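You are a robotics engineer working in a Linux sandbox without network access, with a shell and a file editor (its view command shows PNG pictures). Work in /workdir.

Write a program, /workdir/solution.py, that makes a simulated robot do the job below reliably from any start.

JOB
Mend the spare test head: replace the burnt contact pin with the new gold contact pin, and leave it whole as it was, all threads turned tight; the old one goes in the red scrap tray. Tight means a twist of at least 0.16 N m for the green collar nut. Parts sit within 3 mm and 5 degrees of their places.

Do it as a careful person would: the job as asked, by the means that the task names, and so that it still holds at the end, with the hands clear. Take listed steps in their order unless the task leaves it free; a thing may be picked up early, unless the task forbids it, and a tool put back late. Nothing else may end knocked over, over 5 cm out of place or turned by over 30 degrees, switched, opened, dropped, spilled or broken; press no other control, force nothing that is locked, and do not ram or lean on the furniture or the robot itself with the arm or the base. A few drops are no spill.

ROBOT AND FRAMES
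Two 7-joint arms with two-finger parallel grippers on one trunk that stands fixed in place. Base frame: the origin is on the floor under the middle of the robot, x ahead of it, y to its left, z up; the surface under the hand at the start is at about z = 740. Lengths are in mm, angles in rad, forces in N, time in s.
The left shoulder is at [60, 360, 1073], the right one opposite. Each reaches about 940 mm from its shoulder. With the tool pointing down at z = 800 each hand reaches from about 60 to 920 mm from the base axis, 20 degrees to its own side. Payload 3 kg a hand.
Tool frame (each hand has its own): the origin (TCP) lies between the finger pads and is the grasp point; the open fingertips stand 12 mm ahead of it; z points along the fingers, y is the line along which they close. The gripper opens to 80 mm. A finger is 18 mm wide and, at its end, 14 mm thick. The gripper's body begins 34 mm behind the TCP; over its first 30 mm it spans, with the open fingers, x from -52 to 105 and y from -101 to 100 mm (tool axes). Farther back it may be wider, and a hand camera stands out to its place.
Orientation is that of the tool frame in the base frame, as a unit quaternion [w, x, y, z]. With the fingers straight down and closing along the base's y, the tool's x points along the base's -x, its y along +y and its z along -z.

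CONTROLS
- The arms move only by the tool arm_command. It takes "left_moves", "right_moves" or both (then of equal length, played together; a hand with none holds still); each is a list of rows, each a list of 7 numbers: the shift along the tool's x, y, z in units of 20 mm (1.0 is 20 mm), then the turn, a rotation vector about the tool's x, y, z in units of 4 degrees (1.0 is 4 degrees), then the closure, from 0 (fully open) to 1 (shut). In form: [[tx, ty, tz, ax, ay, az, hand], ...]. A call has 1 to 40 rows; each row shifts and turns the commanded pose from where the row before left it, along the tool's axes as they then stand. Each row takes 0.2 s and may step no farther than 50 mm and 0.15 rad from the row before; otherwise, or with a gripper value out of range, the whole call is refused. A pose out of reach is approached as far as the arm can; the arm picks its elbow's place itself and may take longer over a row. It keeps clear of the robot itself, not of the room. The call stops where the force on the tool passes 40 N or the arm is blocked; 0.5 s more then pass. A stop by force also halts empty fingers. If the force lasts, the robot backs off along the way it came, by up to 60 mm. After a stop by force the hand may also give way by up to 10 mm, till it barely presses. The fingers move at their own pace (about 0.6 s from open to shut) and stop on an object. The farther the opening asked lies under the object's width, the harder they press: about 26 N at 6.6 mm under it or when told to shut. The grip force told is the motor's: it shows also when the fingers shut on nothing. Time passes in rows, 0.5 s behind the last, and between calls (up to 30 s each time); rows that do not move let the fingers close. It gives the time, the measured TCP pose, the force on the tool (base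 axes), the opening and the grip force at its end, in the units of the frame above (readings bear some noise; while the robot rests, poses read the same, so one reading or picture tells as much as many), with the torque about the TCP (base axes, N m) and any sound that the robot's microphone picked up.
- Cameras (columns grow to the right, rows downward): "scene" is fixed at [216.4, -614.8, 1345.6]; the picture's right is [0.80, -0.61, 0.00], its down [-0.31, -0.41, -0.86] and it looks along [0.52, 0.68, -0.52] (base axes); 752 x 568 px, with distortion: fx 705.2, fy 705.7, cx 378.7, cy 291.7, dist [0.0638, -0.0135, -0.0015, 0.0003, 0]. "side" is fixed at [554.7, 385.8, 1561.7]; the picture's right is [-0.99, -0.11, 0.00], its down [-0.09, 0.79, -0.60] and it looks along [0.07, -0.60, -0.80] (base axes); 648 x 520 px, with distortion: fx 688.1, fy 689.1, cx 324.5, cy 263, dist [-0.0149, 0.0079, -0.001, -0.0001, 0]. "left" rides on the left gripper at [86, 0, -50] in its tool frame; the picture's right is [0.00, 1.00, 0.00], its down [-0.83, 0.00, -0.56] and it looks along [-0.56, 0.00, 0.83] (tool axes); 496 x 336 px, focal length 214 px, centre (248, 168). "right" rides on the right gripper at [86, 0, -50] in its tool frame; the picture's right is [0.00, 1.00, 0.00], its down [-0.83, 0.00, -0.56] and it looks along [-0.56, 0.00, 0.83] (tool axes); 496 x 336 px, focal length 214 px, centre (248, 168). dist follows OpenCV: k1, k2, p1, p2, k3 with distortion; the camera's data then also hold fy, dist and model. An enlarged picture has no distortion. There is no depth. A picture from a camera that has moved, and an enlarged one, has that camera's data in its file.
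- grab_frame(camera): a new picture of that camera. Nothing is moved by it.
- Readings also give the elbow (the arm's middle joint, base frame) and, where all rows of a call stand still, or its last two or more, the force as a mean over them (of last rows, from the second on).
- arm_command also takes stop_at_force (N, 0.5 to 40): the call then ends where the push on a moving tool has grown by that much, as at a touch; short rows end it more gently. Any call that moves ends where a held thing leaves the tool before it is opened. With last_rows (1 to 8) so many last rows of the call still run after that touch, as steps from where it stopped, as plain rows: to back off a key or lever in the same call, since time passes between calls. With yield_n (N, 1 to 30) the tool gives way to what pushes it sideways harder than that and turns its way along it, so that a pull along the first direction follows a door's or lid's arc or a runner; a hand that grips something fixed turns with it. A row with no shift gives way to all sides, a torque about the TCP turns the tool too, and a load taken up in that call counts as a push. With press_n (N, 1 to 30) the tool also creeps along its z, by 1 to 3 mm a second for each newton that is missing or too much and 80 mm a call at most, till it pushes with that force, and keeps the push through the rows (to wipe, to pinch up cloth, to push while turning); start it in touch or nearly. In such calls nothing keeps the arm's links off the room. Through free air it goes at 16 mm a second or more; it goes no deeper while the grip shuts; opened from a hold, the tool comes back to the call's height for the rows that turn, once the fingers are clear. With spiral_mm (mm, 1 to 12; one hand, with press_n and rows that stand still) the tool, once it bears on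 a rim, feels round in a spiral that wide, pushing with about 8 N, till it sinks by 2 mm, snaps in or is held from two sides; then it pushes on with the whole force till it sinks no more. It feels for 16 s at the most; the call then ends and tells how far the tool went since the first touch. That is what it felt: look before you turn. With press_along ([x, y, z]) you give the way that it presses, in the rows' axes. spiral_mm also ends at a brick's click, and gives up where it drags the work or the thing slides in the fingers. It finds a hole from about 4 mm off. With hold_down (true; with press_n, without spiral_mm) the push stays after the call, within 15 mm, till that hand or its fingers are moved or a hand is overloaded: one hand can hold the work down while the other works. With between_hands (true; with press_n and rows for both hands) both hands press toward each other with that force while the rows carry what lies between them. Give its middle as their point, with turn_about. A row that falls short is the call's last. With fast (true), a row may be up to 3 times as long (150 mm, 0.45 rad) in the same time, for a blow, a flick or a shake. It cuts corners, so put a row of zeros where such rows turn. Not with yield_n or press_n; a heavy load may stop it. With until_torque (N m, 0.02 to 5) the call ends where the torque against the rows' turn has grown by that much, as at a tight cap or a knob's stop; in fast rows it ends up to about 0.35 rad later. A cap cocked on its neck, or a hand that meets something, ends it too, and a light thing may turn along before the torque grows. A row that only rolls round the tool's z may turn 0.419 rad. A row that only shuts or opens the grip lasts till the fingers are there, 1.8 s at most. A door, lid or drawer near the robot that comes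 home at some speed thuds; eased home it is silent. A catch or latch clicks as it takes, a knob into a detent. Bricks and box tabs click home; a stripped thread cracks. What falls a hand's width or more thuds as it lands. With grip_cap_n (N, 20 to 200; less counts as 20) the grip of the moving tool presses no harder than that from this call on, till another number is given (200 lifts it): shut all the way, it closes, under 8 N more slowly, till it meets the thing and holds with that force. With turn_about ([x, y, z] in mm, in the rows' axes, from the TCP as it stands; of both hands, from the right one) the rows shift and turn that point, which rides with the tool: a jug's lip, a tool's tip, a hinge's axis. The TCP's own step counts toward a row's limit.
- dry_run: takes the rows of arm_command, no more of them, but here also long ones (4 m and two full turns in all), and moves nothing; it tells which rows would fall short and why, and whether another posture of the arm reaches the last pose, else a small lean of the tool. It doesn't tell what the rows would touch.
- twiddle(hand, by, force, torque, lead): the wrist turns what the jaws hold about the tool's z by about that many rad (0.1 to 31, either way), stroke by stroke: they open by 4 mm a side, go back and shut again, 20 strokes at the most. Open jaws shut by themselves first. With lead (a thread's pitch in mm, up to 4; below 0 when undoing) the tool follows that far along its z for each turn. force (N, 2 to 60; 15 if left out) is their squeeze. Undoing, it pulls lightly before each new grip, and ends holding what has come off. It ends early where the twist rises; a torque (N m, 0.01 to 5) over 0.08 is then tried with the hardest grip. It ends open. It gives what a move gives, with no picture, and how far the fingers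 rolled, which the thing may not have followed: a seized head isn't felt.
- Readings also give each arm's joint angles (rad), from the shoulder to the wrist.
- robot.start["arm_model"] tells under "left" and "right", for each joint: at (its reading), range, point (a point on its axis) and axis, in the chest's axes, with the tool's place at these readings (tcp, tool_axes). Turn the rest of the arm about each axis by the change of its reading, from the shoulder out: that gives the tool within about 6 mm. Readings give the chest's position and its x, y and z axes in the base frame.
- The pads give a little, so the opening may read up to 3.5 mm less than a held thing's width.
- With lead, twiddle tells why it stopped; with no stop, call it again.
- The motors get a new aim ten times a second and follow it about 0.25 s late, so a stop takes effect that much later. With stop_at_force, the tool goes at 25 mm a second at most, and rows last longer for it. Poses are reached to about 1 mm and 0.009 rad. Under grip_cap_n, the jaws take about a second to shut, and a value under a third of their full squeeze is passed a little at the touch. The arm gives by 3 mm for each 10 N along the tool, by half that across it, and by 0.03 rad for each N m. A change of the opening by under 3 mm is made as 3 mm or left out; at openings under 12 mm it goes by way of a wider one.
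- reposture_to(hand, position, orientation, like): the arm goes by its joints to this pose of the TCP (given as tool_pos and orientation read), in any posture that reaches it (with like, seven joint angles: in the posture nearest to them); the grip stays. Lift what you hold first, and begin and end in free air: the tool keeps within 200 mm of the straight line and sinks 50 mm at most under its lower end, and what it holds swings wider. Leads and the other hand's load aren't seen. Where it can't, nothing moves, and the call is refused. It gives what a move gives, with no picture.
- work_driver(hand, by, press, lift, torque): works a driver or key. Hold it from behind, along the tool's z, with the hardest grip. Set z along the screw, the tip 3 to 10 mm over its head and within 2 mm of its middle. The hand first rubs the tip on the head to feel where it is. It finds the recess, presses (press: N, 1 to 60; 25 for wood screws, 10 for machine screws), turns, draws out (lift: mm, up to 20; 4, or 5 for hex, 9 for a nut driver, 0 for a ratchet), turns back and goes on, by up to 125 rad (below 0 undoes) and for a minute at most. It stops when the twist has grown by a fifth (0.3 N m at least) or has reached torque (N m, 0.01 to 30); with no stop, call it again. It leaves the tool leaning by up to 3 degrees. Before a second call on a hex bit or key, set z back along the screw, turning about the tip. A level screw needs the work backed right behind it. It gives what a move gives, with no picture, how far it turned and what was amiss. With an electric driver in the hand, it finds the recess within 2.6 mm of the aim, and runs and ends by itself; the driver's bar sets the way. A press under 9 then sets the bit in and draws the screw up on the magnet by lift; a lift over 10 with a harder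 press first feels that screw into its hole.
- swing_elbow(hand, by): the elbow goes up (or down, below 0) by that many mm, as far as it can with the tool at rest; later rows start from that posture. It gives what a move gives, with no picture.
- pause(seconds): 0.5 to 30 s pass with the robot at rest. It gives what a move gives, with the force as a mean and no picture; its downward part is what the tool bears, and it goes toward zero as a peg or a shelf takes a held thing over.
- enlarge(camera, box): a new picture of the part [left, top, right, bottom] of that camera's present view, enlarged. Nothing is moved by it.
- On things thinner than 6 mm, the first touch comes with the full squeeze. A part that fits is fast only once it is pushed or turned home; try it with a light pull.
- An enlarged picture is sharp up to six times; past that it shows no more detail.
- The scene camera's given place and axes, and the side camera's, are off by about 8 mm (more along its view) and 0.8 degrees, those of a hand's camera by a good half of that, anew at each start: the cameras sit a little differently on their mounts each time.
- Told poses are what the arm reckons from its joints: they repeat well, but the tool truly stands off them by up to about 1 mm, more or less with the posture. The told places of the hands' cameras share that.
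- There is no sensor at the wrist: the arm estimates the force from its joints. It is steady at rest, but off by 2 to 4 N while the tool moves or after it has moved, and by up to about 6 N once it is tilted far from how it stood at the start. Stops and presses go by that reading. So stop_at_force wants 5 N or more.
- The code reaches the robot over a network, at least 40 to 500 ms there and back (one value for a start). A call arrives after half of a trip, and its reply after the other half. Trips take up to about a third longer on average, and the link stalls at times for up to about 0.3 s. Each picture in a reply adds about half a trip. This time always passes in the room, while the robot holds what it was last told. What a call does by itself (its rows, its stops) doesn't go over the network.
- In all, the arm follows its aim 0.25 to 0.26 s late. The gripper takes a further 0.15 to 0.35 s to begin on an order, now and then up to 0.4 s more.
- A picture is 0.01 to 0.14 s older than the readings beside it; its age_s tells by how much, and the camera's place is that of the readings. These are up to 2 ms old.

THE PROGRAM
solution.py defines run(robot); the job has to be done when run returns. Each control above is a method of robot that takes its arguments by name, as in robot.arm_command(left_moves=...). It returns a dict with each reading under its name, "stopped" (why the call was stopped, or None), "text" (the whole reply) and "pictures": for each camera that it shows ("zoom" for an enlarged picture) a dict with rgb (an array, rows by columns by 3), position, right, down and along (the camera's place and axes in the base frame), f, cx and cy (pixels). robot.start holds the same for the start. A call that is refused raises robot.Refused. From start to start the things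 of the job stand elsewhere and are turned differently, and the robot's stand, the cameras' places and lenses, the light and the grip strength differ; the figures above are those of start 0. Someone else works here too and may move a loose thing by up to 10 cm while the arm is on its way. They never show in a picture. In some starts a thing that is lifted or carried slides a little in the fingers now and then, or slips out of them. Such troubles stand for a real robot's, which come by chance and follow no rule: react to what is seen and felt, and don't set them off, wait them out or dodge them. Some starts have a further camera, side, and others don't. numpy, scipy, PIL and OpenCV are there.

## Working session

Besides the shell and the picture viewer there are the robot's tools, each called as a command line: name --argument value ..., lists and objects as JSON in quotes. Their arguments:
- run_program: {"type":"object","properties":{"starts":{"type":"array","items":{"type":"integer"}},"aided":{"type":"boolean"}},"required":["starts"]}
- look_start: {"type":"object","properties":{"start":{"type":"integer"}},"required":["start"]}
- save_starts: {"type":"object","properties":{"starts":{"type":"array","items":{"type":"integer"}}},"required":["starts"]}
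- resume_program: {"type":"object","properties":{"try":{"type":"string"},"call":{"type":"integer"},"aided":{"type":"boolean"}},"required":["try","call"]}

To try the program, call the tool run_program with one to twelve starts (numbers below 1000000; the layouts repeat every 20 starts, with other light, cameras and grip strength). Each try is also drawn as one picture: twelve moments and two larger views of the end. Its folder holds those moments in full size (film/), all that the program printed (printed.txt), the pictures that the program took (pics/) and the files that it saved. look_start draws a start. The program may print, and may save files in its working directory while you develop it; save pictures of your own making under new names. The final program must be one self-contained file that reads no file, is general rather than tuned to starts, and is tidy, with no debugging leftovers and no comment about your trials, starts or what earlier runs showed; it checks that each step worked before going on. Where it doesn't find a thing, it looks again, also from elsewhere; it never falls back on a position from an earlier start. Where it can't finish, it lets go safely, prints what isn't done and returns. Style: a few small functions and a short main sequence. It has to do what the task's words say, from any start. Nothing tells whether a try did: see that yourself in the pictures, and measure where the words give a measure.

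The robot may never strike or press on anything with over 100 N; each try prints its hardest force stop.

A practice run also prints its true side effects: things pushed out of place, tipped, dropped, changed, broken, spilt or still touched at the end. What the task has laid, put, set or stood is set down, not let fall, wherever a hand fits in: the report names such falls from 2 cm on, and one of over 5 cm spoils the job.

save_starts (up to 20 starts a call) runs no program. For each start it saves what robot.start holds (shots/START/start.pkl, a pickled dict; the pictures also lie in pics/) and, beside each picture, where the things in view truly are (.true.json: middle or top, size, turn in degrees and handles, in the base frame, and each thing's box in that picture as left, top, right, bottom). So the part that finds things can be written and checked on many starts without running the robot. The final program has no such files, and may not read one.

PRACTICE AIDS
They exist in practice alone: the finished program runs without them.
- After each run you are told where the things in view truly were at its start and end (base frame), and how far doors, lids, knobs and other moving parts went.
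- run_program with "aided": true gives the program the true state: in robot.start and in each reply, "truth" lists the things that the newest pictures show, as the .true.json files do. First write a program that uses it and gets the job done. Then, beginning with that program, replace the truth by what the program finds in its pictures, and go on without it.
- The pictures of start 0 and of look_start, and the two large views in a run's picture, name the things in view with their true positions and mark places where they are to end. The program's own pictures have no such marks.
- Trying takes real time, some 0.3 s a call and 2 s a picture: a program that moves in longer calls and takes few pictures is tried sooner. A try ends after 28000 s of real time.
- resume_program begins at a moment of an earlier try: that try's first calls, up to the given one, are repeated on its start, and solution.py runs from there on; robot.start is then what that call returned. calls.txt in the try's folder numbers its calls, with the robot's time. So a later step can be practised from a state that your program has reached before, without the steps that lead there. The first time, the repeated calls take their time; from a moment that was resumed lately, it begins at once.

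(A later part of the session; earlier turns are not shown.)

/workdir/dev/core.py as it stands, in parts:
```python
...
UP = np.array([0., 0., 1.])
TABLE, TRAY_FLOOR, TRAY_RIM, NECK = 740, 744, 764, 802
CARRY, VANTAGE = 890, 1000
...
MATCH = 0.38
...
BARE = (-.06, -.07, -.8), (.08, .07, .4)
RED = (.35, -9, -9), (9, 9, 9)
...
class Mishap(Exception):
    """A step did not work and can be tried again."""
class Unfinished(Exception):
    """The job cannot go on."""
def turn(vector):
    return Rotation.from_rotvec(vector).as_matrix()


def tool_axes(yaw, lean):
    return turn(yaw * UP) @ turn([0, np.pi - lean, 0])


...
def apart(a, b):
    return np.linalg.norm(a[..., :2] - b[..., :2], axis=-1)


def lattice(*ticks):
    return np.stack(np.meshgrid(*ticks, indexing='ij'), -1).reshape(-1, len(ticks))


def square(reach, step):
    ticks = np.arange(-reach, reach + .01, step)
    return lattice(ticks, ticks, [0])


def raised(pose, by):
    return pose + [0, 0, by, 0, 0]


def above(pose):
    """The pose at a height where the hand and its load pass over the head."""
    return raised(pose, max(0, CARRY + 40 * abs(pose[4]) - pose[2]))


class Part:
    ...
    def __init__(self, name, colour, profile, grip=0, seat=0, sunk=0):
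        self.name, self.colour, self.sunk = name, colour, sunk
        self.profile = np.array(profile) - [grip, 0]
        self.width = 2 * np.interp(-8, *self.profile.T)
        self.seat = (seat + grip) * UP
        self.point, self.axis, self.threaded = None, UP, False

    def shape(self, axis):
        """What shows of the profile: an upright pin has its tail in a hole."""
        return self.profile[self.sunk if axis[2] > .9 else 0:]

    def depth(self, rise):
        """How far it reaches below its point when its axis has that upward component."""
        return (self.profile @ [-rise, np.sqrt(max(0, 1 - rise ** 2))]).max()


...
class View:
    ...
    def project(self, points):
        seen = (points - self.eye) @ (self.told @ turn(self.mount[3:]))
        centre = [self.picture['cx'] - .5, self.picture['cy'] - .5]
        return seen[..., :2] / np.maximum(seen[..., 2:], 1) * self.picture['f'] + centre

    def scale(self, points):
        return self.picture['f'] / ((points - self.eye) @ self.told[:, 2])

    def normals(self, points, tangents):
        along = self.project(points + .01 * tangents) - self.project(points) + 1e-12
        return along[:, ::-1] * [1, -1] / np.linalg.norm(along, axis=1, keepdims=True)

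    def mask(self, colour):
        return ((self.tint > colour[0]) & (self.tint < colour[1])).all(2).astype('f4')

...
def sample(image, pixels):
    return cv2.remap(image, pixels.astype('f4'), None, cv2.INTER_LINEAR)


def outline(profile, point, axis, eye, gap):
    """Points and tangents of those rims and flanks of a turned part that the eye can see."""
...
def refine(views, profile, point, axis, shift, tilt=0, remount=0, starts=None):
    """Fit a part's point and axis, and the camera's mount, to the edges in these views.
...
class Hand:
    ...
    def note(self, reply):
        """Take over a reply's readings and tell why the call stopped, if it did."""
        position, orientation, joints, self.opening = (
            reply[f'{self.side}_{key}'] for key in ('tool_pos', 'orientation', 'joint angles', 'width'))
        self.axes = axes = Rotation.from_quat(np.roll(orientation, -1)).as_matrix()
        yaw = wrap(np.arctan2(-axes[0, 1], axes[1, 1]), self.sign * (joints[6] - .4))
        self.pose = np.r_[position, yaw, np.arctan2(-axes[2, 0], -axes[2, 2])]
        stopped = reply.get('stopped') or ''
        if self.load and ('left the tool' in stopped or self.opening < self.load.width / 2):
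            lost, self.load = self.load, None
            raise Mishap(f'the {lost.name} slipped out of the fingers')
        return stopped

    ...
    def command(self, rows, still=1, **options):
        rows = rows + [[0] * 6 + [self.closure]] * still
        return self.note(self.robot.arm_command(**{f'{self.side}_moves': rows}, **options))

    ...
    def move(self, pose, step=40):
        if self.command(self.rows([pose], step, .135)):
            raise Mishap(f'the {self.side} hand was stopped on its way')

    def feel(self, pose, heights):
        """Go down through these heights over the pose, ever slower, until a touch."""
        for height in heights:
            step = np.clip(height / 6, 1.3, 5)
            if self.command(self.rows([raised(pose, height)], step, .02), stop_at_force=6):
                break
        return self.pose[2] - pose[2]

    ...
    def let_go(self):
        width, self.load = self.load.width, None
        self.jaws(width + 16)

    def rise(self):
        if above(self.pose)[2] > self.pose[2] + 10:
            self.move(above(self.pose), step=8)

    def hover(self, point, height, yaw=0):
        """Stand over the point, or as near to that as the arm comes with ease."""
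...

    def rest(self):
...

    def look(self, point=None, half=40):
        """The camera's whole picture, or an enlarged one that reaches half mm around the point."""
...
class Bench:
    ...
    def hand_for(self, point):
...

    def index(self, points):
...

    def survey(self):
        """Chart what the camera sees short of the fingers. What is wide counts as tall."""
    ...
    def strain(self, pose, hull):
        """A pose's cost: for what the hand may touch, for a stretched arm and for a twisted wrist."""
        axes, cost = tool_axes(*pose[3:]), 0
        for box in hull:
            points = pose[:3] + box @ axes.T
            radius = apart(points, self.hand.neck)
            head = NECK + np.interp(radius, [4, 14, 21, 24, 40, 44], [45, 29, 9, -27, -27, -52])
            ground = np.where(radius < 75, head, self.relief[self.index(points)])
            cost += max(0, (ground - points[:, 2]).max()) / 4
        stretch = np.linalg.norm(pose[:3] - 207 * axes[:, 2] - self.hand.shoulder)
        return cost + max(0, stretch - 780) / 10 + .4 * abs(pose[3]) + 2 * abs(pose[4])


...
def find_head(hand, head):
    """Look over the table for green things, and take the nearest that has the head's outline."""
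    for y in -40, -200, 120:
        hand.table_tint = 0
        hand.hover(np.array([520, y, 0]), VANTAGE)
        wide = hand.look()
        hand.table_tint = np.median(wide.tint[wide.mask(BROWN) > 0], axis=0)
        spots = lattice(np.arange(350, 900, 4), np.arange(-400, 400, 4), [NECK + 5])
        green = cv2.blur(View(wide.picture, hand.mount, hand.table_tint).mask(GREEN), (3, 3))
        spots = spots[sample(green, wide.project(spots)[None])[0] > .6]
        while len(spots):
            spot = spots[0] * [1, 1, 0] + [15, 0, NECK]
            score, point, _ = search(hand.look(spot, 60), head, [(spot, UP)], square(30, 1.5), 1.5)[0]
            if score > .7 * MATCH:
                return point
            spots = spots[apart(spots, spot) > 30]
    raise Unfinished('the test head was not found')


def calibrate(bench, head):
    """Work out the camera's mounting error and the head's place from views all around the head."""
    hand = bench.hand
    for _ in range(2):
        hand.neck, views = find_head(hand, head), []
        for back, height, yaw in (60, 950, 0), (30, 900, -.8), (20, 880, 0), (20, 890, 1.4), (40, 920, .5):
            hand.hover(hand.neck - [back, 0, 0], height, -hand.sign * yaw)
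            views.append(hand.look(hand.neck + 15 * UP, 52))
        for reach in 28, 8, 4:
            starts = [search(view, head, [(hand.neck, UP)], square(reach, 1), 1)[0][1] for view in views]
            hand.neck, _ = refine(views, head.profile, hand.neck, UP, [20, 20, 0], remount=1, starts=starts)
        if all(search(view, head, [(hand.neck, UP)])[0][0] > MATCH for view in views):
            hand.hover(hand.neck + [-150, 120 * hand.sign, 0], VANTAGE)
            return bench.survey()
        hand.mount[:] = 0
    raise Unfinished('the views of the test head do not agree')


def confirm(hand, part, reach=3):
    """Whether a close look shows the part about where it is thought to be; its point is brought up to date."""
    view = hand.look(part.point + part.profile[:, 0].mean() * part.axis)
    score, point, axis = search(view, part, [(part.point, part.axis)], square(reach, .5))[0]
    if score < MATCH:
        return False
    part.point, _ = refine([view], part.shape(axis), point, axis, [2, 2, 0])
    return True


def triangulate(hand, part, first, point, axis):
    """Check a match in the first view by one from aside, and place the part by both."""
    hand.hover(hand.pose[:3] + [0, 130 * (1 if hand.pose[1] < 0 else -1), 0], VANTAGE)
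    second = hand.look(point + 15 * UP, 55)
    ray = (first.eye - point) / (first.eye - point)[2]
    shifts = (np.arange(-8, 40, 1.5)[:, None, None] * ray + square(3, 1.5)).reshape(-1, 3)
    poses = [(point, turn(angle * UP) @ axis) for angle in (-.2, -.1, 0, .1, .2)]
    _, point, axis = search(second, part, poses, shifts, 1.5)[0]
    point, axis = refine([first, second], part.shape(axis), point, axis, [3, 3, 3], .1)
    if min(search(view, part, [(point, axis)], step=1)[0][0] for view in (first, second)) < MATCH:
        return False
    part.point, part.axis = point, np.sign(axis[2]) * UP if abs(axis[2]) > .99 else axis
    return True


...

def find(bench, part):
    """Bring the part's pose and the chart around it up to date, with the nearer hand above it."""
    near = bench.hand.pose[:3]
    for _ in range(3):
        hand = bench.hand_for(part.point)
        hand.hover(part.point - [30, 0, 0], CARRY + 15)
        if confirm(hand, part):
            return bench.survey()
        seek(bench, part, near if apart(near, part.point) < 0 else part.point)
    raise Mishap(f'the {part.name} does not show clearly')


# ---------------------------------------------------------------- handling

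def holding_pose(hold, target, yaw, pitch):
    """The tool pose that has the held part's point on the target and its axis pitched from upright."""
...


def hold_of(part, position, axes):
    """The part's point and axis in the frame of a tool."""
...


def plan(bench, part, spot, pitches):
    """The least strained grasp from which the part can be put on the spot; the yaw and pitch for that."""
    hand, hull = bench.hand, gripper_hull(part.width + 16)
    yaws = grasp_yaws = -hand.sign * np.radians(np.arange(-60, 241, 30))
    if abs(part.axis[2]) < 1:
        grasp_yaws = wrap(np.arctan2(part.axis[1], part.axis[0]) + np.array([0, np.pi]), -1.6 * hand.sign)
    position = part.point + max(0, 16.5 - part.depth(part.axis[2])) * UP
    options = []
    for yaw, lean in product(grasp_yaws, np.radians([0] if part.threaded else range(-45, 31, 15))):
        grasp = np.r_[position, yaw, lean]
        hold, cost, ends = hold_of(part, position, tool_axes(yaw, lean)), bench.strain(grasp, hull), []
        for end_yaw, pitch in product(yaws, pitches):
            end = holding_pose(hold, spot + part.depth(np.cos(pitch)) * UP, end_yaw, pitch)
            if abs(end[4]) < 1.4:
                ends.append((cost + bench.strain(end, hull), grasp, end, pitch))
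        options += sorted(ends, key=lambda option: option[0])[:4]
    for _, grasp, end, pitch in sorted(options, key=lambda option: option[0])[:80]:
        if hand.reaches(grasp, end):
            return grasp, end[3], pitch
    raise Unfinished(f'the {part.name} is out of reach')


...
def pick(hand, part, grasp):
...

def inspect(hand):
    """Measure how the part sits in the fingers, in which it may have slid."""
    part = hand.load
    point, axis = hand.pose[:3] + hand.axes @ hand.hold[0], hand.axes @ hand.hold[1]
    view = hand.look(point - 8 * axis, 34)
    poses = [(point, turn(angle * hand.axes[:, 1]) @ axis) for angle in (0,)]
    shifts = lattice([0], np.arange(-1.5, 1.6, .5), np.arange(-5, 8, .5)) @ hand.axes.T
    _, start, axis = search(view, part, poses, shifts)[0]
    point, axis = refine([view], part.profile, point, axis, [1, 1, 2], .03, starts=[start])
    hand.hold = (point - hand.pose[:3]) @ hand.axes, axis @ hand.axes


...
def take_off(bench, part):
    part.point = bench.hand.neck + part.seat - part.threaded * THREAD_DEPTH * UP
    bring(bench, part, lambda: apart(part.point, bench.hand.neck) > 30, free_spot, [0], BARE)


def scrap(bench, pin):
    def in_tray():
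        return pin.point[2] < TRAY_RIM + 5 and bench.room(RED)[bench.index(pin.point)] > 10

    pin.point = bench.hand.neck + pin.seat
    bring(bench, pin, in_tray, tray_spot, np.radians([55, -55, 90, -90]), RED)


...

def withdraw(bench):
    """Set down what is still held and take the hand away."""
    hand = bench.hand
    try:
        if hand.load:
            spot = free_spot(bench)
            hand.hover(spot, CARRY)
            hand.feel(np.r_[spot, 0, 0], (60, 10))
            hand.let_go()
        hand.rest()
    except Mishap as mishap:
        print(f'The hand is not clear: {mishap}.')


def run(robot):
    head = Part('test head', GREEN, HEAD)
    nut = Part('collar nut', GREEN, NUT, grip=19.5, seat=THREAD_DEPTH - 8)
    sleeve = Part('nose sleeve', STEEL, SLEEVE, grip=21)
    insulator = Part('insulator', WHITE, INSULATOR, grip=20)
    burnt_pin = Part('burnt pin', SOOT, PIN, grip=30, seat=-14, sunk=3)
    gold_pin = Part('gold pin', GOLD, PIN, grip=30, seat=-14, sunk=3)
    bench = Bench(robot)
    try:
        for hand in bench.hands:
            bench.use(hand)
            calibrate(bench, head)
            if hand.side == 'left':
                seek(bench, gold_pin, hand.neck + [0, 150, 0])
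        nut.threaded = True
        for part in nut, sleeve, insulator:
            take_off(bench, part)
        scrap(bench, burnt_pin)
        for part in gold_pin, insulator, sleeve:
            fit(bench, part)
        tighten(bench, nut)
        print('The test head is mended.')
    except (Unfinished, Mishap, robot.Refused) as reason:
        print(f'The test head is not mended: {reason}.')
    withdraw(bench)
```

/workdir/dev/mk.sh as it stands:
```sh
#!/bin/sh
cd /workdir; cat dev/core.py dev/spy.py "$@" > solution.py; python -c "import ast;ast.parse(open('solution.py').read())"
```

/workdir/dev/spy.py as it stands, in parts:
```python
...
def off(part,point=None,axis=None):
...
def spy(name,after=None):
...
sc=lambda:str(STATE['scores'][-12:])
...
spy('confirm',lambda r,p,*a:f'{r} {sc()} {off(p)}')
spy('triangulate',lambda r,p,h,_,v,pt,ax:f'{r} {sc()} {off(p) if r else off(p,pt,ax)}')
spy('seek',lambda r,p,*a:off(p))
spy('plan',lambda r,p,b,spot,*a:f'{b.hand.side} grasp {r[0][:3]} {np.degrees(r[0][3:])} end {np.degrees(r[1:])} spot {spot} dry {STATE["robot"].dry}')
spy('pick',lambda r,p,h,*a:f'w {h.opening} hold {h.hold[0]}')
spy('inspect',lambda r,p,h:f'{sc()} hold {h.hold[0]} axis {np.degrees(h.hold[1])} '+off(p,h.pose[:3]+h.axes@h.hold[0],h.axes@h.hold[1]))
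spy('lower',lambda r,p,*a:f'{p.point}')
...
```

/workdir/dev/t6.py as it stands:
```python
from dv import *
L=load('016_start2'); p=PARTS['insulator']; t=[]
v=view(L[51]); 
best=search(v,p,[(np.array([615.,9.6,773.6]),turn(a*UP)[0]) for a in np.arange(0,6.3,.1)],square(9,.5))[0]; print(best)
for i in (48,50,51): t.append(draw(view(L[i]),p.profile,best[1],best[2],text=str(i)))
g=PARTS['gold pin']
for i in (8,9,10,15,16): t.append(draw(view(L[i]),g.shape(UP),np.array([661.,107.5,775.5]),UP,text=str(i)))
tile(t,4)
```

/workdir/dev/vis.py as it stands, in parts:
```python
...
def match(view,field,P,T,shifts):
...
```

```bash
cd /workdir && python dev/t6.py; cat runs/016_start2/printed.txt | cut -c1-220; ls runs/016_start2
```

```text
(np.float64(0.527983237709561), array([614.5,  17.1, 773.6]), array([-0.01,  1.  ,  0.  ]))
   4.4 #2 find_head test head: [599.5 -10.  802. ] [0.6] tint [ 10.  14. 465.]
  21.9 #8 calibrate test head: [599.8  -9.  802. ] [ 0.2 -0.7 11. ] [-0.2  0.2 -0.4] [0.61, 0.74, 0.73, 0.68, 0.7, 0.61, 0.74, 0.75, 0.68, 0.7, 0.61, 0.74] mid [599.8  -9.  809.2] tilt 0.0 | err [-0.2  1.  -7.8] true til
  29.4 #11 triangulate gold pin: False [0.6, 0.31, 0.62] mid [663.8 107.  772.2] tilt 0.0 | err [ 2.8 -0.  -2.8] true tilt 0
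  31.6 #12 triangulate gold pin: False [0.0, -0.02, 0.0] mid [643.8 111.  772.3] tilt 180.0 | err [-17.2   4.   -2.7] true tilt 0
  48.1 #17 triangulate gold pin: True [0.63, 0.54, 0.61] mid [661.7 107.4 774.4] tilt 0.0 | err [ 0.7  0.4 -0.6] true tilt 0
  48.1 #17 seek gold pin: mid [661.7 107.4 774.4] tilt 0.0 | err [ 0.7  0.4 -0.6] true tilt 0
  56.0 #19 find_head test head: [598.  -7. 802.] [0.61] tint [ 13.  13. 481.]
  73.2 #25 calibrate test head: [599.9  -9.4 802. ] [-3.5  3.3 -1.8] [0.3 0.2 0. ] [0.71, 0.64, 0.69, 0.65, 0.66, 0.71, 0.64, 0.7, 0.64, 0.66, 0.7, 0.66] mid [599.9  -9.4 809.2] tilt 0.0 | err [-0.1  0.6 -7.8] true tilt 
  75.5 #26 confirm collar nut: True [0.58] mid [599.7  -9.5 802.5] tilt 0.0 | err [-0.3  0.5 -0.5] true tilt 0
  75.5 #27 plan collar nut: right grasp [599.7  -9.5 813.5] [0. 0.] end [0. 0.] spot <<run_path>.Part object at 0x7f03a45d2ad0> dry 1
  79.6 #28 confirm collar nut: True [0.53] mid [600.   -9.2 802.5] tilt 0.0 | err [-0.   0.8 -0.5] true tilt 0
      twiddle -31 t 158.9 [599.8, -9.8, 817.7] w 60.3 rolled  -17.104 strokes: 6
      twiddle -31 t 178.1 [599.8, -9.9, 823.4] w 38.4 rolled  -2.967 strokes: 2 stopped: it has come off its thread and is still held
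 180.9 #28 pick collar nut: w 38.2 hold [0. 0. 0.]
 189.9 #30 inspect collar nut: [0.76] hold [-0.5  0.7 -0.2] axis [  0.3   0.7 -57.3] mid [459.8 -79.5 879.4] tilt 0.9 | err [-0.2  0.5 -0.6] true tilt 1
      stop 200.2 [460.0, -80.3, 759.2] F [-1.3, -0.7, 1.2] w 38.2 stopped in row 12 (right hand): the force on the tool changed by as much as was asked; the 
 205.8 #31 lower collar nut: [460.5 -79.6 759.4]
 207.0 #32 confirm collar nut: True [0.85] mid [460.  -79.8 748.4] tilt 0.0 | err [-1.   0.2 -0.6] true tilt 0
 209.7 #34 confirm nose sleeve: True [0.56] mid [599.7  -9.4 816.5] tilt 0.0 | err [-0.3  0.6 -0.5] true tilt 0
 209.7 #35 plan nose sleeve: right grasp [599.7  -9.4 823. ] [0. 0.] end [0. 0.] spot <<run_path>.Part object at 0x7f03a45d1810> dry 2
 213.7 #36 confirm nose sleeve: True [0.55] mid [599.9  -9.3 816.5] tilt 0.0 | err [-0.1  0.7 -0.5] true tilt 0
 226.8 #36 pick nose sleeve: w 24.8 hold [-0.3  0.7 -0.4]
 230.6 #38 inspect nose sleeve: [0.7] hold [-0.4  0.6 -0.5] axis [ -0.6  -0.2 -57.3] mid [ 427.4 -148.5  884. ] tilt 0.6 | err [ 0.4  0.5 -0. ] true tilt 0
      stop 241.0 [427.9, -148.5, 760.7] F [-1.0, -0.3, 1.7] w 24.8 stopped in row 13 (right hand): the force on the tool changed by as much as was asked; the 
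 246.7 #39 lower nose sleeve: [ 428.3 -147.9  761.2]
 247.8 #40 confirm nose sleeve: True [0.77] mid [ 428.3 -148.   754.7] tilt 0.0 | err [ 0.3 -0.  -0.3] true tilt 0
 250.8 #42 confirm insulator: True [0.68] mid [599.9  -9.1 814.5] tilt 0.0 | err [-0.1  0.9 -0.5] true tilt 0
 250.8 #43 plan insulator: right grasp [599.9  -9.1 822. ] [0. 0.] end [0. 0.] spot <<run_path>.Part object at 0x7f03a457b950> dry 3
 254.8 #44 confirm insulator: True [0.6] mid [599.8  -9.2 814.5] tilt 0.0 | err [-0.2  0.8 -0.5] true tilt 0
 267.9 #44 pick insulator: w 18.3 hold [0.7 0.5 0.5]
 271.8 #46 inspect insulator: [0.56] hold [0.3 0.4 0.7] axis [ -0.1   0.1 -57.3] mid [460.2  -3.1 881.4] tilt 0.2 | err [ 0.2  0.9 -0.6] true tilt 0
      stop 273.9 [459.9, -4.3, 806.3] F [-2.5, 0.1, -0.5] w 0.0 stopped in row 6 (right hand): the held thing left the tool; the commanded pose is now the 
Trying again: the insulator slipped out of the fingers.
 278.6 #47 confirm insulator: False [0.02] mid [599.8  -9.2 814.5] tilt 0.0 | err [139.8  -4.2  61.5] true tilt 0
 284.9 #50 triangulate insulator: False [0.25, 0.36, 0.17] mid [621.8  -3.7 752.5] tilt 90.0 | err [161.8   1.3  -0.5] true tilt 0
 287.2 #51 triangulate insulator: True [0.51, 0.53, 0.52] mid [615.2   9.6 773.6] tilt 89.3 | err [155.2  14.6  20.6] true tilt 0
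 287.2 #51 seek insulator: mid [615.2   9.6 773.6] tilt 89.3 | err [155.2  14.6  20.6] true tilt 0
 289.2 #52 confirm insulator: True [0.4] mid [616.    9.3 773.6] tilt 89.3 | err [156.   14.3  20.6] true tilt 0
 291.2 #54 confirm burnt pin: True [0.78] mid [599.7  -8.8 817.5] tilt 0.0 | err [-0.3  1.2  0.5] true tilt 0
 291.2 #55 plan burnt pin: right grasp [599.7  -8.8 818. ] [ 0. 15.] end [ 0. 55.] spot <<run_path>.Part object at 0x7f03a457ba80> dry 4
 295.9 #56 confirm burnt pin: True [0.72] mid [599.3  -9.  817.5] tilt 0.0 | err [-0.7  1.   0.5] true tilt 0
 309.4 #56 pick burnt pin: w 10.9 hold [ 0.1 -0.1  0.1]
 314.0 #58 inspect burnt pin: [0.59] hold [-0.9  0.5  0.5] axis [-15.6   0.4 -55.1] mid [ 609.3 -227.3  916.2] tilt 56.1 | err [0.3 0.7 0.2] true tilt 56
Trying again: the place for the burnt pin has changed.
 325.3 #61 inspect burnt pin: [0.59] hold [-1.6  0.6  0.6] axis [-16.1   0.2 -55. ] mid [ 609.7 -228.9  915.2] tilt 55.9 | err [ 0.7  1.1 -0.8] true tilt 55
Trying again: the place for the burnt pin has changed.
 336.2 #64 inspect burnt pin: [0.6] hold [-2.4 -0.   0.7] axis [-16.3   0.  -54.9] mid [ 609.4 -227.8  914.5] tilt 55.2 | err [ 0.4  0.2 -0.5] true tilt 54
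Trying again: the place for the burnt pin has changed.
 347.2 #67 inspect burnt pin: [0.61] hold [-2.5  0.8  1.2] axis [-16.5   0.1 -54.9] mid [ 609.5 -227.4  912.8] tilt 55.4 | err [ 0.5  0.6 -1.2] true tilt 54
Trying again: the place for the burnt pin has changed.
 358.2 #70 inspect burnt pin: [0.62] hold [-3.   0.7  1.4] axis [-16.9   0.1 -54.8] mid [ 608.8 -228.9  913.4] tilt 55.2 | err [ 0.8  0.1 -1.6] true tilt 53
Trying again: the place for the burnt pin has changed.
 369.1 #73 inspect burnt pin: [0.61] hold [-3.1  0.9  1.5] axis [-16.9   0.1 -54.7] mid [ 609.5 -227.7  912.9] tilt 55.2 | err [ 1.5  0.3 -2.1] true tilt 53
Trying again: the place for the burnt pin has changed.
 379.9 #76 inspect burnt pin: [0.57] hold [-4.2  0.8  3.1] axis [-14.9   0.2 -55.3] mid [ 610.7 -228.3  910.7] tilt 53.1 | err [ 0.7  0.7 -2.3] true tilt 51
Trying again: the place for the burnt pin has changed.
 391.0 #79 inspect burnt pin: [0.61] hold [-4.2  1.1  3.1] axis [-14.6   0.4 -55.4] mid [ 608.9 -227.5  912.5] tilt 54.4 | err [ 0.9  0.5 -2.5] true tilt 52
Trying again: the place for the burnt pin has changed.
 402.3 #82 inspect burnt pin: [0.61] hold [-4.2  0.9  3.2] axis [-14.6   0.3 -55.4] mid [ 609.7 -228.   912.3] tilt 54.9 | err [ 0.7  1.  -1.7] true tilt 53
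Trying again: the place for the burnt pin has changed.
 413.6 #85 inspect burnt pin: [0.61] hold [-4.4  0.6  3.3] axis [-14.4   0.3 -55.4] mid [ 608.5 -228.8  911.8] tilt 55.1 | err [ 0.5  0.2 -2.2] true tilt 53
Trying again: the place for the burnt pin has changed.
The test head is not mended: the burnt pin did not get to its place.
      stop 429.2 [461.1, -4.5, 797.2] F [-2.3, 0.1, -0.5] w 10.8 stopped in row 6 (right hand): the force on the tool changed by as much as was asked; the  
      ** truth burnt contact pin [464.0, -4.0, 794.0] -> [491.0, -17.0, 746.0] tilt 90
calls.txt
data.pkl
film
film.png
pics
printed.txt
solution.py
```

View /workdir/start0/pics/000_scene.png

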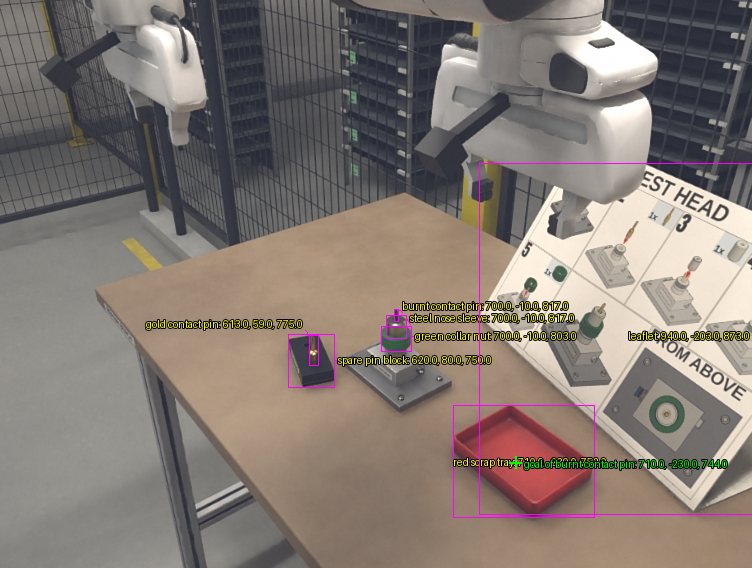

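View /tmp/a.png

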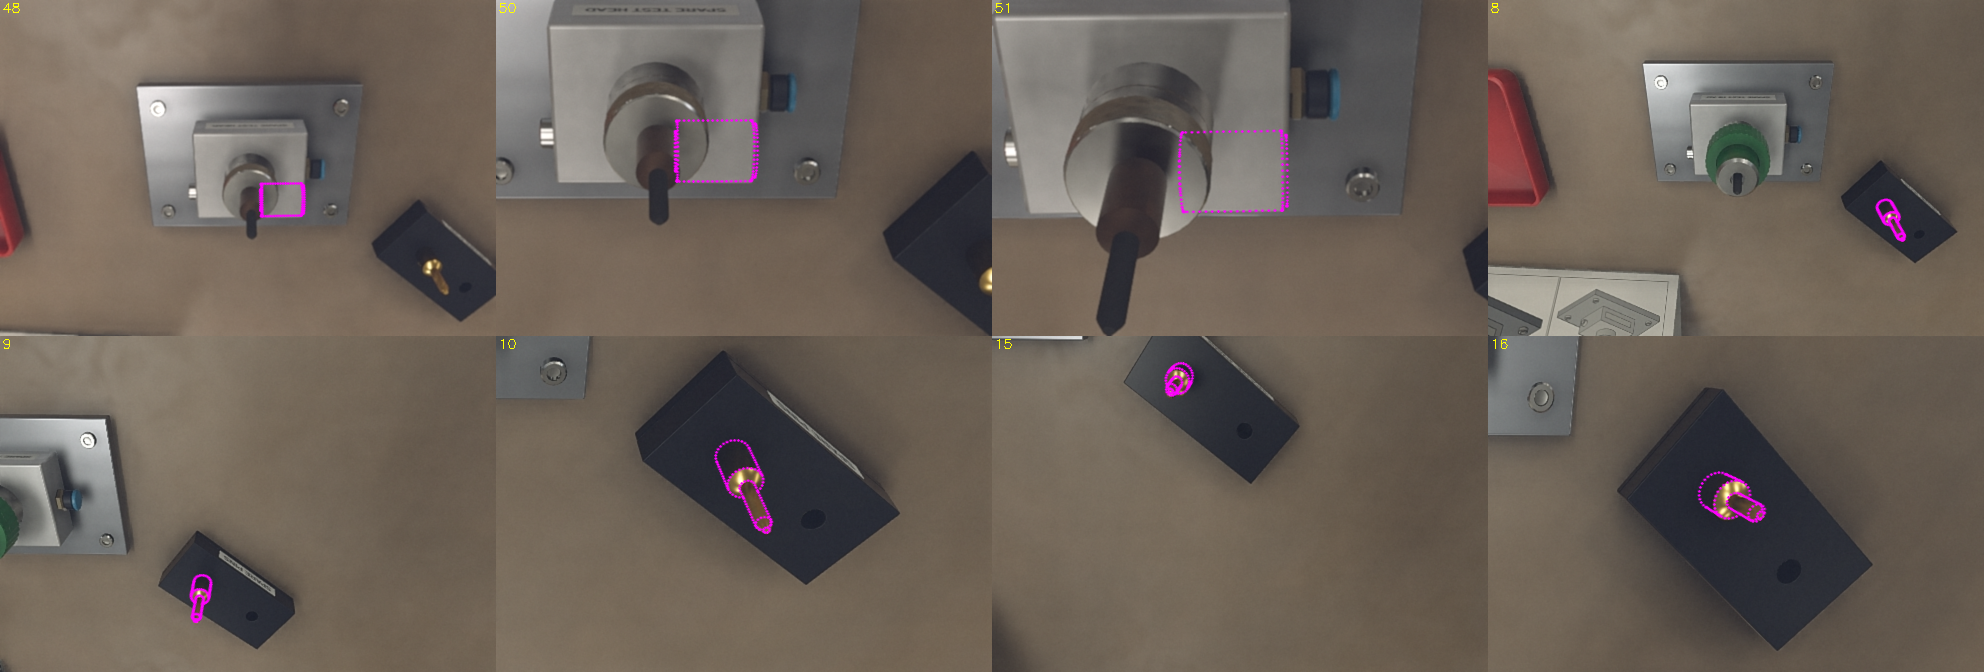

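```bash
cd /workdir && cp dev/core.py dev/core_v1.py && python - <<'EOF'
import re
s=open('dev/core.py').read()
def rep(a,b,n=1):
    global s
    assert s.count(a)>=1,a
    if n==1: assert s.count(a)==1,(s.count(a),a)
    s=s.replace(a,b)
def repdef(name,new):
    global s
    m=re.search(r'^def %s\(.*?(?=^\S|\Z)'%name,s[s.index('def %s('%name):],re.S|re.M)
    i=s.index('\ndef %s('%name)+1
    j=re.search(r'\n\n\n|\Z',s[i:]).start()+i
    s=s[:i]+new.strip('\n')+s[j:]
rep("self.point, self.axis, self.threaded = None, UP, False","self.point, self.axis, self.threaded, self.lost = None, UP, False, False")
rep("""            lost, self.load = self.load, None
            raise Mishap(f'the {lost.name} slipped out of the fingers')""","""            part, self.load = self.load, None
            part.point, part.lost = self.pose[:3], True
            raise Mishap(f'the {part.name} slipped out of the fingers')""")
repdef('search','''
def search(views, part, poses, shifts=np.zeros((1, 3)), step=.5):
    """For each pose (point, axis) the shift that best suits edges and colour in all views, best first."""
    scores = np.ones((len(poses), len(shifts)))
    for view in views:
        edges = view.edges(max(.5, .5 * step * view.scale(poses[0][0])))
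        coloured = view.mask(part.colour)
        for score, (point, axis) in zip(scores, poses):
            rim, tangents = outline(part.shape(axis), point, axis, view.eye, 2 * step)
            inner = rim - .3 * np.cross(axis, np.cross(rim - point, axis))
            x, y = view.normals(rim, tangents).T
            along = sample(edges, view.project(rim + shifts[:, None])) * np.c_[x * x - y * y, 2 * x * y]
            tinted = sample(coloured, view.project(inner + shifts[:, None]))
            score *= (along.sum(2).mean(1).clip(0) * np.minimum(1, 3 * tinted.mean(1))) ** (1 / len(views))
    found = [(score.max(), point + shifts[score.argmax()], axis) for score, (point, axis) in zip(scores, poses)]
    return sorted(found, key=lambda match: -match[0])
''')
rep("search(hand.look(spot, 60), head","search([hand.look(spot, 60)], head")
rep("search(view, head","search([view], head",2)
rep("score, point, axis = search(view, part, [(part.point","score, point, axis = search([view], part, [(part.point")
rep("""            radius = apart(points, self.hand.neck)
            head = NECK + np.interp(radius, [4, 14, 21, 24, 40, 44], [45, 29, 9, -27, -27, -52])
            ground = np.where(radius < 75, head, self.relief[self.index(points)])
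""","""            radius = apart(points, self.hand.neck)
            head = NECK + np.interp(radius, [4, 14, 21, 24, 40, 44], [45, 29, 9, -27, -27, -52])
            ground = np.where(radius < 75, head, self.relief[self.index(points)])
""")
rep("+ 2 * abs(pose[4])","+ 2.5 * pose[4] ** 2")
repdef('triangulate','''
def triangulate(hand, part, first, point, axis):
    """Check a match in the first view by one from aside: the score, point and axis that both give."""
    hand.hover(hand.pose[:3] + [0, 130 * (1 if hand.pose[1] < 0 else -1), 0], VANTAGE)
    views = [first, hand.look(point + 15 * UP, 55)]
    ray = (first.eye - point) / (first.eye - point)[2]
    shifts = (np.arange(-6, 40)[:, None, None] * ray + square(2, 1)).reshape(-1, 3)
    poses = [(point, turn(angle * UP) @ axis) for angle in (-.2, -.1, 0, .1, .2)]
    score, point, axis = search(views, part, poses, shifts, 1)[0]
    point, axis = refine(views, part.shape(axis), point, axis, [1, 1, 1], .1)
    if 5 < apart(point, hand.neck) < 30 and point[2] - part.depth(axis[2]) < BLOCK - 4:
        score = 0
    return score, point, np.sign(axis[2]) * UP if abs(axis[2]) > .99 else axis
''')
rep("TABLE, TRAY_FLOOR, TRAY_RIM, NECK = 740, 744, 764, 802","TABLE, TRAY_FLOOR, TRAY_RIM, BLOCK, NECK = 740, 744, 764, 775, 802")
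repdef('seek','''
def seek(bench, part):
    """Search the head, then the table patch by patch outward, for the part in any attitude.

    The longer the search lasts, the fainter the match it will settle for.
    """
    hand, near, matches = bench.hand, part.point, [(0, None, None)]
    axes = [UP, -UP] + [turn(angle * UP)[0] for angle in np.arange(0, 6.2, np.pi / 12)]
    patches = sorted(near * [1, 1, 0] + square(390, 130), key=lambda patch: apart(patch, near))
    patches = [patch for patch in patches if (abs(patch - hand.neck)[:2] < [300, 450]).all()]
    for count, (yaw, patch) in enumerate(product((0, -1.2 * hand.sign), [None] + patches)):
        if patch is None:
            poses, shifts = [(hand.neck + part.seat, UP)], lattice([-2, 0, 2], [-2, 0, 2], range(-6, 40, 2))
        else:
            poses = [(patch + (TABLE + 3 + part.depth(axis[2])) * UP, axis) for axis in axes]
            shifts = square(70, 2)
        centre = poses[0][0]
        hand.hover(np.minimum(centre - [30, 0, 0], hand.neck + [120, 999, 999]), VANTAGE, yaw)
        view = hand.look(centre, 100)
        matches += [triangulate(hand, part, view, point, axis)
                    for score, point, axis in search([view], part, poses, shifts, 2)[:2] if score > .9 * MATCH]
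        score, part.point, part.axis = max(matches, key=lambda match: match[0])
        if score > max(MATCH, part.clear - .03 * count):
            return
    raise Unfinished(f'the {part.name} was not found')
'''.replace('part.clear','.65'))
repdef('find','''
def find(bench, part):
    """Bring the part's pose and the chart around it up to date, with the nearer hand above it."""
    for _ in range(3):
        if part.lost:
            seek(bench, part)
        hand = bench.hand_for(part.point)
        hand.hover(part.point - [30, 0, 0], CARRY + 15)
        part.lost = not confirm(hand, part)
        if not part.lost:
            return bench.survey()
    raise Mishap(f'the {part.name} does not show clearly')
''')
rep("""    position = part.point + max(0, 16.5 - part.depth(part.axis[2])) * UP
    options = []
    for yaw, lean in product(grasp_yaws, np.radians([0] if part.threaded else range(-45, 31, 15))):
        grasp = np.r_[position, yaw, lean]
        hold, cost, ends = hold_of(part, position, tool_axes(yaw, lean)), bench.strain(grasp, hull), []
""","""    options = []
    for yaw, lean in product(grasp_yaws, np.radians([0] if part.threaded else range(-45, 31, 15))):
        fingertip = 12 * np.cos(lean) + 9 * abs(np.sin(lean))
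        grasp = raised(np.r_[part.point, yaw, lean], max(0, fingertip + 2 - part.depth(part.axis[2])))
        hold, cost, ends = hold_of(part, grasp[:3], tool_axes(yaw, lean)), bench.strain(grasp, hull), []
""")
repdef('inspect','''
def inspect(hand):
    """Measure how the part sits in the fingers, in which it may have slid."""
    part = hand.load
    point, axis = hand.pose[:3] + hand.axes @ hand.hold[0], hand.axes @ hand.hold[1]
    view = hand.look(point - 8 * axis, 34)
    shifts = lattice([0], np.arange(-1.5, 1.6, .5), np.arange(-5, 8, .5)) @ hand.axes.T
    start = search([view], part, [(point, axis)], shifts)[0][1]
    point, axis = refine([view], part.profile, point, axis, [1, 1, 2], .03, starts=[start])
    return (point - hand.pose[:3]) @ hand.axes, axis @ hand.axes
''')
repdef('lower','''
def lower(bench, where, yaw, pitch):
    """Set the held part down on the spot that where gives, after a fresh look at it."""
    hand, part = bench.hand, bench.hand.load
    hand.hover(where(bench) - [15, 0, 0], CARRY + 15)
    bench.survey()
    target = where(bench) + part.depth(np.cos(pitch)) * UP
    hand.move(above(holding_pose(hand.hold, target, yaw, pitch)))
    hold = inspect(hand)
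    pose = holding_pose(hold, target, yaw, pitch)
    if apart(target, hand.neck) > 1:
        hand.move(raised(pose, 45), step=20)
        short = hand.feel(pose, (12, -4))
    else:
        short = hand.feel(pose, (55, 40, 28, 18, 9, -3))
        if short > 4:
            hand.command([], still=3, press_n=8, spiral_mm=4, press_along=(-hold[1]).tolist())
            short = hand.feel(np.r_[hand.pose[:2], pose[2:]], (-3,))
    if short > 7:
        raise Mishap(f'the {part.name} stopped {short:.0f} mm short')
    part.point, part.axis = hand.pose[:3] + hand.axes @ hold[0], UP
    hand.let_go()
    part.lost = pitch != 0
    hand.rise()
''')
repdef('bring','''
def bring(bench, part, arrived, where, pitches):
    """Take the part to the spot that where gives, as often as it takes for a look to show it arrived."""
    for _ in range(10):
        try:
            if not bench.hand.load:
                find(bench, part)
                if arrived():
                    return
                upended = part.axis[2] < -.7 and pitches == [0]
                route, angles = (free_spot, [105, -105]) if upended else (where, pitches)
                grasp, yaw, pitch = plan(bench, part, route(bench), np.radians(angles))
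                pick(bench.hand, part, grasp)
            lower(bench, route, yaw, pitch)
        except Mishap as mishap:
            print(f'Trying again: {mishap}.')
    raise Unfinished(f'the {part.name} did not get to its place')
''')
rep("> 30, free_spot, [0], BARE)","> 50, free_spot, [0])")
rep("np.radians([55, -55, 90, -90]), RED)","[55, -55, 90, -90])")
repdef('withdraw','''
def withdraw(bench):
    """Set down what is still held and take the hand away."""
    hand = bench.hand
    for _ in range(3):
        try:
            if hand.load:
                lower(bench, free_spot, 0, np.arctan2(-hand.hold[1][0], -hand.hold[1][2]))
            return hand.rest()
        except (Mishap, bench.hand.robot.Refused) as mishap:
            print(f'The hand is not yet clear: {mishap}.')
''')
rep("""                seek(bench, gold_pin, hand.neck + [0, 150, 0])
""","""                gold_pin.point = hand.neck + [0, 150, 0]
                seek(bench, gold_pin)
""")
open('dev/core.py','w').write(s)
t=open('dev/spy.py').read()
t=t.replace("""spy('triangulate',lambda r,p,h,_,v,pt,ax:f'{r} {sc()} {off(p) if r else off(p,pt,ax)}')""","""spy('triangulate',lambda r,p,*a:f'{r[0]:.2f} {off(p,r[1],r[2])}')""")
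t=t.replace("lambda r,p,b,spot,*a:f'{b.hand.side}","lambda r,p,b,_,spot,*a:f'{b.hand.side}")
t=t.replace("""spy('inspect',lambda r,p,h:f'{sc()} hold {h.hold[0]} axis {np.degrees(h.hold[1])} '+off(p,h.pose[:3]+h.axes@h.hold[0],h.axes@h.hold[1]))""","""spy('inspect',lambda r,p,h:f'{sc()} hold {r[0]} axis {np.degrees(r[1])} '+off(p,h.pose[:3]+h.axes@r[0],h.axes@r[1]))""")
open('dev/spy.py','w').write(t)
EOF
sh dev/mk.sh && sed -n '/^def triangulate/,/^def find(/p' dev/core.py
```

```text
def triangulate(hand, part, first, point, axis):
    """Check a match in the first view by one from aside: the score, point and axis that both give."""
    hand.hover(hand.pose[:3] + [0, 130 * (1 if hand.pose[1] < 0 else -1), 0], VANTAGE)
    views = [first, hand.look(point + 15 * UP, 55)]
    ray = (first.eye - point) / (first.eye - point)[2]
    shifts = (np.arange(-6, 40)[:, None, None] * ray + square(2, 1)).reshape(-1, 3)
    poses = [(point, turn(angle * UP) @ axis) for angle in (-.2, -.1, 0, .1, .2)]
    score, point, axis = search(views, part, poses, shifts, 1)[0]
    point, axis = refine(views, part.shape(axis), point, axis, [1, 1, 1], .1)
    if 5 < apart(point, hand.neck) < 30 and point[2] - part.depth(axis[2]) < BLOCK - 4:
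        score = 0
    return score, point, np.sign(axis[2]) * UP if abs(axis[2]) > .99 else axis


def seek(bench, part):
    """Search the head, then the table patch by patch outward, for the part in any attitude.

    The longer the search lasts, the fainter the match it will settle for.
    """
    hand, near, matches = bench.hand, part.point, [(0, None, None)]
    axes = [UP, -UP] + [turn(angle * UP)[0] for angle in np.arange(0, 6.2, np.pi / 12)]
    patches = sorted(near * [1, 1, 0] + square(390, 130), key=lambda patch: apart(patch, near))
    patches = [patch for patch in patches if (abs(patch - hand.neck)[:2] < [300, 450]).all()]
    for count, (yaw, patch) in enumerate(product((0, -1.2 * hand.sign), [None] + patches)):
        if patch is None:
            poses, shifts = [(hand.neck + part.seat, UP)], lattice([-2, 0, 2], [-2, 0, 2], range(-6, 40, 2))
        else:
            poses = [(patch + (TABLE + 3 + part.depth(axis[2])) * UP, axis) for axis in axes]
            shifts = square(70, 2)
        centre = poses[0][0]
        hand.hover(np.minimum(centre - [30, 0, 0], hand.neck + [120, 999, 999]), VANTAGE, yaw)
        view = hand.look(centre, 100)
        matches += [triangulate(hand, part, view, point, axis)
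                    for score, point, axis in search([view], part, poses, shifts, 2)[:2] if score > .9 * MATCH]
        score, part.point, part.axis = max(matches, key=lambda match: match[0])
        if score > max(MATCH, .65 - .03 * count):
            return
    raise Unfinished(f'the {part.name} was not found')


def find(bench, part):
```

run_program --starts '[2,6]' --aided true

```text
start 2: the program ran to its end; ended at 720 s after 348 calls; force stops 0; side effects: none; picture: runs/017_start2/film.png
truly, at the start (base frame, mm): gold contact pin middle [661.0, 107.0, 775.0], turned -129.0 degrees; steel nose sleeve middle [600.0, -10.0, 817.0], turned -90.0 degrees; green collar nut middle [600.0, -10.0, 803.0], turned -90.0 degrees; burnt contact pin middle [600.0, -10.0, 817.0], turned -90.0 degrees; red scrap tray top [610.0, -230.0, 744.0], turned -90.0 degrees; red scrap tray middle [610.0, -230.0, 752.0], turned -90.0 degrees; spare pin block middle [675.0, 124.0, 750.0], turned -129.0 degrees; leaflet middle [831.0, -282.0, 873.0], turned -93.0 degrees
truly, at the end (base frame, mm): gold contact pin middle [661.0, 107.0, 775.0], turned -129.0 degrees; white pin insulator middle [412.0, -48.0, 753.0], turned -92.0 degrees; steel nose sleeve middle [448.0, -107.0, 755.0], turned -90.0 degrees; green collar nut middle [487.0, -43.0, 749.0], turned -113.0 degrees; burnt contact pin middle [612.0, -229.0, 750.0], turned -90.0 degrees; red scrap tray top [610.0, -230.0, 744.0], turned -90.0 degrees
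 55.] spot [ 611.3 -230.1  744. ] dry 4
 290.8 #52 confirm burnt pin: True [0.72] mid [599.5  -8.9 817.5] tilt 0.0 | err [-0.5  1.1  0.5] true tilt 0
 304.0 #52 pick burnt pin: w 11.1 hold [-0.4  0.2  0.9]
 308.6 #54 inspect burnt pin: [0.57] hold [-1.7  0.6  0.8] axis [-15.6   0.4 -55.1] mid [ 610.1 -227.9  916.6] tilt 55.9 | err [ 1.1  0.1 -0.4] true tilt 55
      ** truth burnt contact pin [609.0, -229.0, 762.0] -> [612.0, -229.0, 750.0] tilt 90
 325.5 #54 lower burnt pin: [ 610.5 -228.8  762.1]
 333.6 #57 triangulate burnt pin: 0.02 mid [ 587.8 -228.   790.1] tilt 180.0 | err [-24.2   1.   40.1] true tilt 90
 335.9 #58 triangulate burnt pin: 0.00 mid [ 576.1 -229.5  766. ] tilt 0.0 | err [-35.9  -0.5  16. ] true tilt 90
 376.8 #69 triangulate burnt pin: 0.14 mid [596.   26.3 773.1] tilt 0.0 | err [-16.  255.3  23.1] true tilt 90
 379.2 #70 triangulate burnt pin: 0.39 mid [591.6  28.3 766.1] tilt 180.0 | err [-20.4 257.3  16.1] true tilt 90
 379.2 #70 seek burnt pin: mid [591.6  28.3 766.1] tilt 180.0 | err [-20.4 257.3  16.1] true tilt 90
 381.4 #71 confirm burnt pin: False [0.29] mid [591.6  28.3 766.1] tilt 180.0 | err [-20.4 257.3  16.1] true tilt 90
 387.6 #74 triangulate burnt pin: 0.04 mid [587.   25.8 777.3] tilt 180.0 | err [-25.  254.8  27.3] true tilt 90
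 399.6 #78 triangulate burnt pin: 0.22 mid [633.3 116.8 789.6] tilt 180.0 | err [ 21.3 345.8  39.6] true tilt 90
 426.6 #86 triangulate burnt pin: 0.06 mid [ 587.7 -230.1  771.9] tilt 180.0 | err [-24.3  -1.1  21.9] true tilt 90
 428.9 #87 triangulate burnt pin: 0.07 mid [ 591.7 -229.4  767.1] tilt 0.0 | err [-20.3  -0.4  17.1] true tilt 90
 479.0 #100 triangulate burnt pin: 0.00 mid [313.8 297.3 765.7] tilt 0.0 | err [-298.2  526.3   15.7] true tilt 90
 526.3 #110 triangulate burnt pin: 0.00 mid [ 290.2 -394.5  766.4] tilt 0.0 | err [-321.8 -165.5   16.4] true tilt 90
 528.6 #111 triangulate burnt pin: 0.04 mid [ 322.2 -396.7  765.7] tilt 180.0 | err [-289.8 -167.7   15.7] true tilt 90
 545.7 #115 triangulate burnt pin: 0.15 mid [837.7 453.  767.6] tilt 87.7 | err [225.7 682.   17.6] true tilt 90
 608.7 #132 triangulate burnt pin: 0.00 mid [335.1 188.4 765.7] tilt 0.0 | err [-276.9  417.4   15.7] true tilt 90
 611.1 #133 triangulate burnt pin: 0.21 mid [334.1 185.2 767.8] tilt 180.0 | err [-277.9  414.2   17.8] true tilt 90
 636.6 #139 triangulate burnt pin: 0.00 mid [857.7 -42.6 766.9] tilt 0.0 | err [245.7 186.4  16.9] true tilt 90
The test head is not mended: the burnt pin was not found.

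start 6: the program ran to its end; ended at 801 s after 344 calls; force stops 0; side effects: none; picture: runs/017_start6/film.png
truly, at the start (base frame, mm): gold contact pin middle [769.0, 120.0, 775.0], turned -72.0 degrees; steel nose sleeve middle [750.0, -60.0, 817.0], turned -90.0 degrees; green collar nut middle [750.0, -60.0, 803.0], turned -90.0 degrees; burnt contact pin middle [750.0, -60.0, 817.0], turned -90.0 degrees; red scrap tray top [760.0, -280.0, 744.0], turned -90.0 degrees; red scrap tray middle [760.0, -280.0, 752.0], turned -90.0 degrees; spare pin block middle [763.0, 141.0, 750.0], turned -72.0 degrees
truly, at the end (base frame, mm): gold contact pin middle [750.0, -60.0, 817.0], turned -72.0 degrees; white pin insulator middle [750.0, -60.0, 815.0], turned -90.0 degrees; steel nose sleeve middle [750.0, -60.0, 817.0], turned -91.0 degrees; green collar nut middle [750.0, -60.0, 803.0], turned 90.0 degrees; burnt contact pin middle [762.0, -280.0, 750.0], turned -151.0 degrees; red scrap tray top [760.0, -280.0, 744.0], turned -90.0 degrees
.0 | err [ 0.3 -1.1 -0.5] true tilt 0
 564.5 #98 pick insulator: w 18.2 hold [-0.1 -0.6  0.6]
 568.4 #100 inspect insulator: [0.57] hold [-0.7 -1.   1.1] axis [ -0.3   0.1 -57.3] mid [750.4 -61.7 881.5] tilt 0.6 | err [ 0.4 -0.7 -0.5] true tilt 0
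 585.4 #100 lower insulator: [750.2 -61.4 821.3]
 586.6 #101 confirm insulator: True [0.67] mid [750.  -61.3 813.8] tilt 0.0 | err [-0.  -1.3 -1.2] true tilt 0
 589.6 #103 confirm nose sleeve: True [0.73] mid [575.6 -63.5 754.2] tilt 0.0 | err [ 0.6 -1.5 -0.8] true tilt 0
 589.6 #104 plan nose sleeve: right grasp [575.6 -63.5 760.7] [ 0. 15.] end [0. 0.] spot [749.6 -61.3 802. ] dry 7
 594.7 #105 confirm nose sleeve: True [0.71] mid [575.7 -63.4 754.2] tilt 0.0 | err [ 0.7 -1.4 -0.8] true tilt 0
 609.8 #105 pick nose sleeve: w 24.7 hold [0.2 0.  0.4]
 613.6 #107 inspect nose sleeve: [0.68] hold [ 0.4 -1.   0.7] axis [-14.8  -0.1 -55.3] mid [748.9 -62.3 893.5] tilt 0.3 | err [-0.1 -1.3 -0.5] true tilt 0
 631.5 #107 lower nose sleeve: [750.  -60.6 822.4]
 632.9 #108 confirm nose sleeve: True [0.56] mid [749.9 -60.1 815.9] tilt 0.0 | err [-0.1 -1.1 -1.1] true tilt 0
 635.8 #110 confirm collar nut: True [0.83] mid [ 608.4 -131.8  748.6] tilt 0.0 | err [-0.6 -0.8 -0.4] true tilt 0
 635.8 #111 plan collar nut: right grasp [ 608.4 -131.8  759.6] [0. 0.] end [0. 0.] spot [749.6 -61.3 799. ] dry 8
 640.5 #112 confirm collar nut: True [0.79] mid [ 608.4 -132.2  748.6] tilt 0.0 | err [-0.6 -1.2 -0.4] true tilt 0
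 656.3 #112 pick collar nut: w 39.0 hold [ 0.6 -0.2 -0.2]
 661.4 #114 inspect collar nut: [0.73] hold [ 0.4 -0.8  0. ] axis [ -0.1   0.5 -57.3] mid [749.9 -61.5 879.5] tilt 0.7 | err [-0.1 -0.5 -0.5] true tilt 0
      stop 673.9 [749.7, -60.0, 818.4] F [2.7, 2.1, 1.2] w 39.0 stopped in row 9 (right hand): the force on the tool changed by as much as was asked; the  
 678.1 #114 lower collar nut: [749.3 -60.8 818.4]
 679.9 #115 confirm collar nut: True [0.55] mid [749.3 -61.3 807.4] tilt 0.0 | err [-0.7 -1.3  0.4] true tilt 0
 683.6 #117 confirm collar nut: True [0.56] mid [749.7 -61.2 807.4] tilt 0.0 | err [-0.3 -1.2  0.4] true tilt 0
      twiddle 25 t 762.2 [750.4, -60.8, 816.0] w 60.6 rolled  17.104 strokes: 6
      twiddle 25 t 790.1 [750.0, -60.3, 816.0] w 60.6 rolled  1.553 strokes: 3 stopped: the twist at the wrist rose to the torque asked for
 796.4 #118 confirm collar nut: True [0.55] mid [750.1 -61.3 802.5] tilt 0.0 | err [ 0.1 -1.3 -0.5] true tilt 0
 796.4 #118 tighten collar nut: 
The test head is mended.
```

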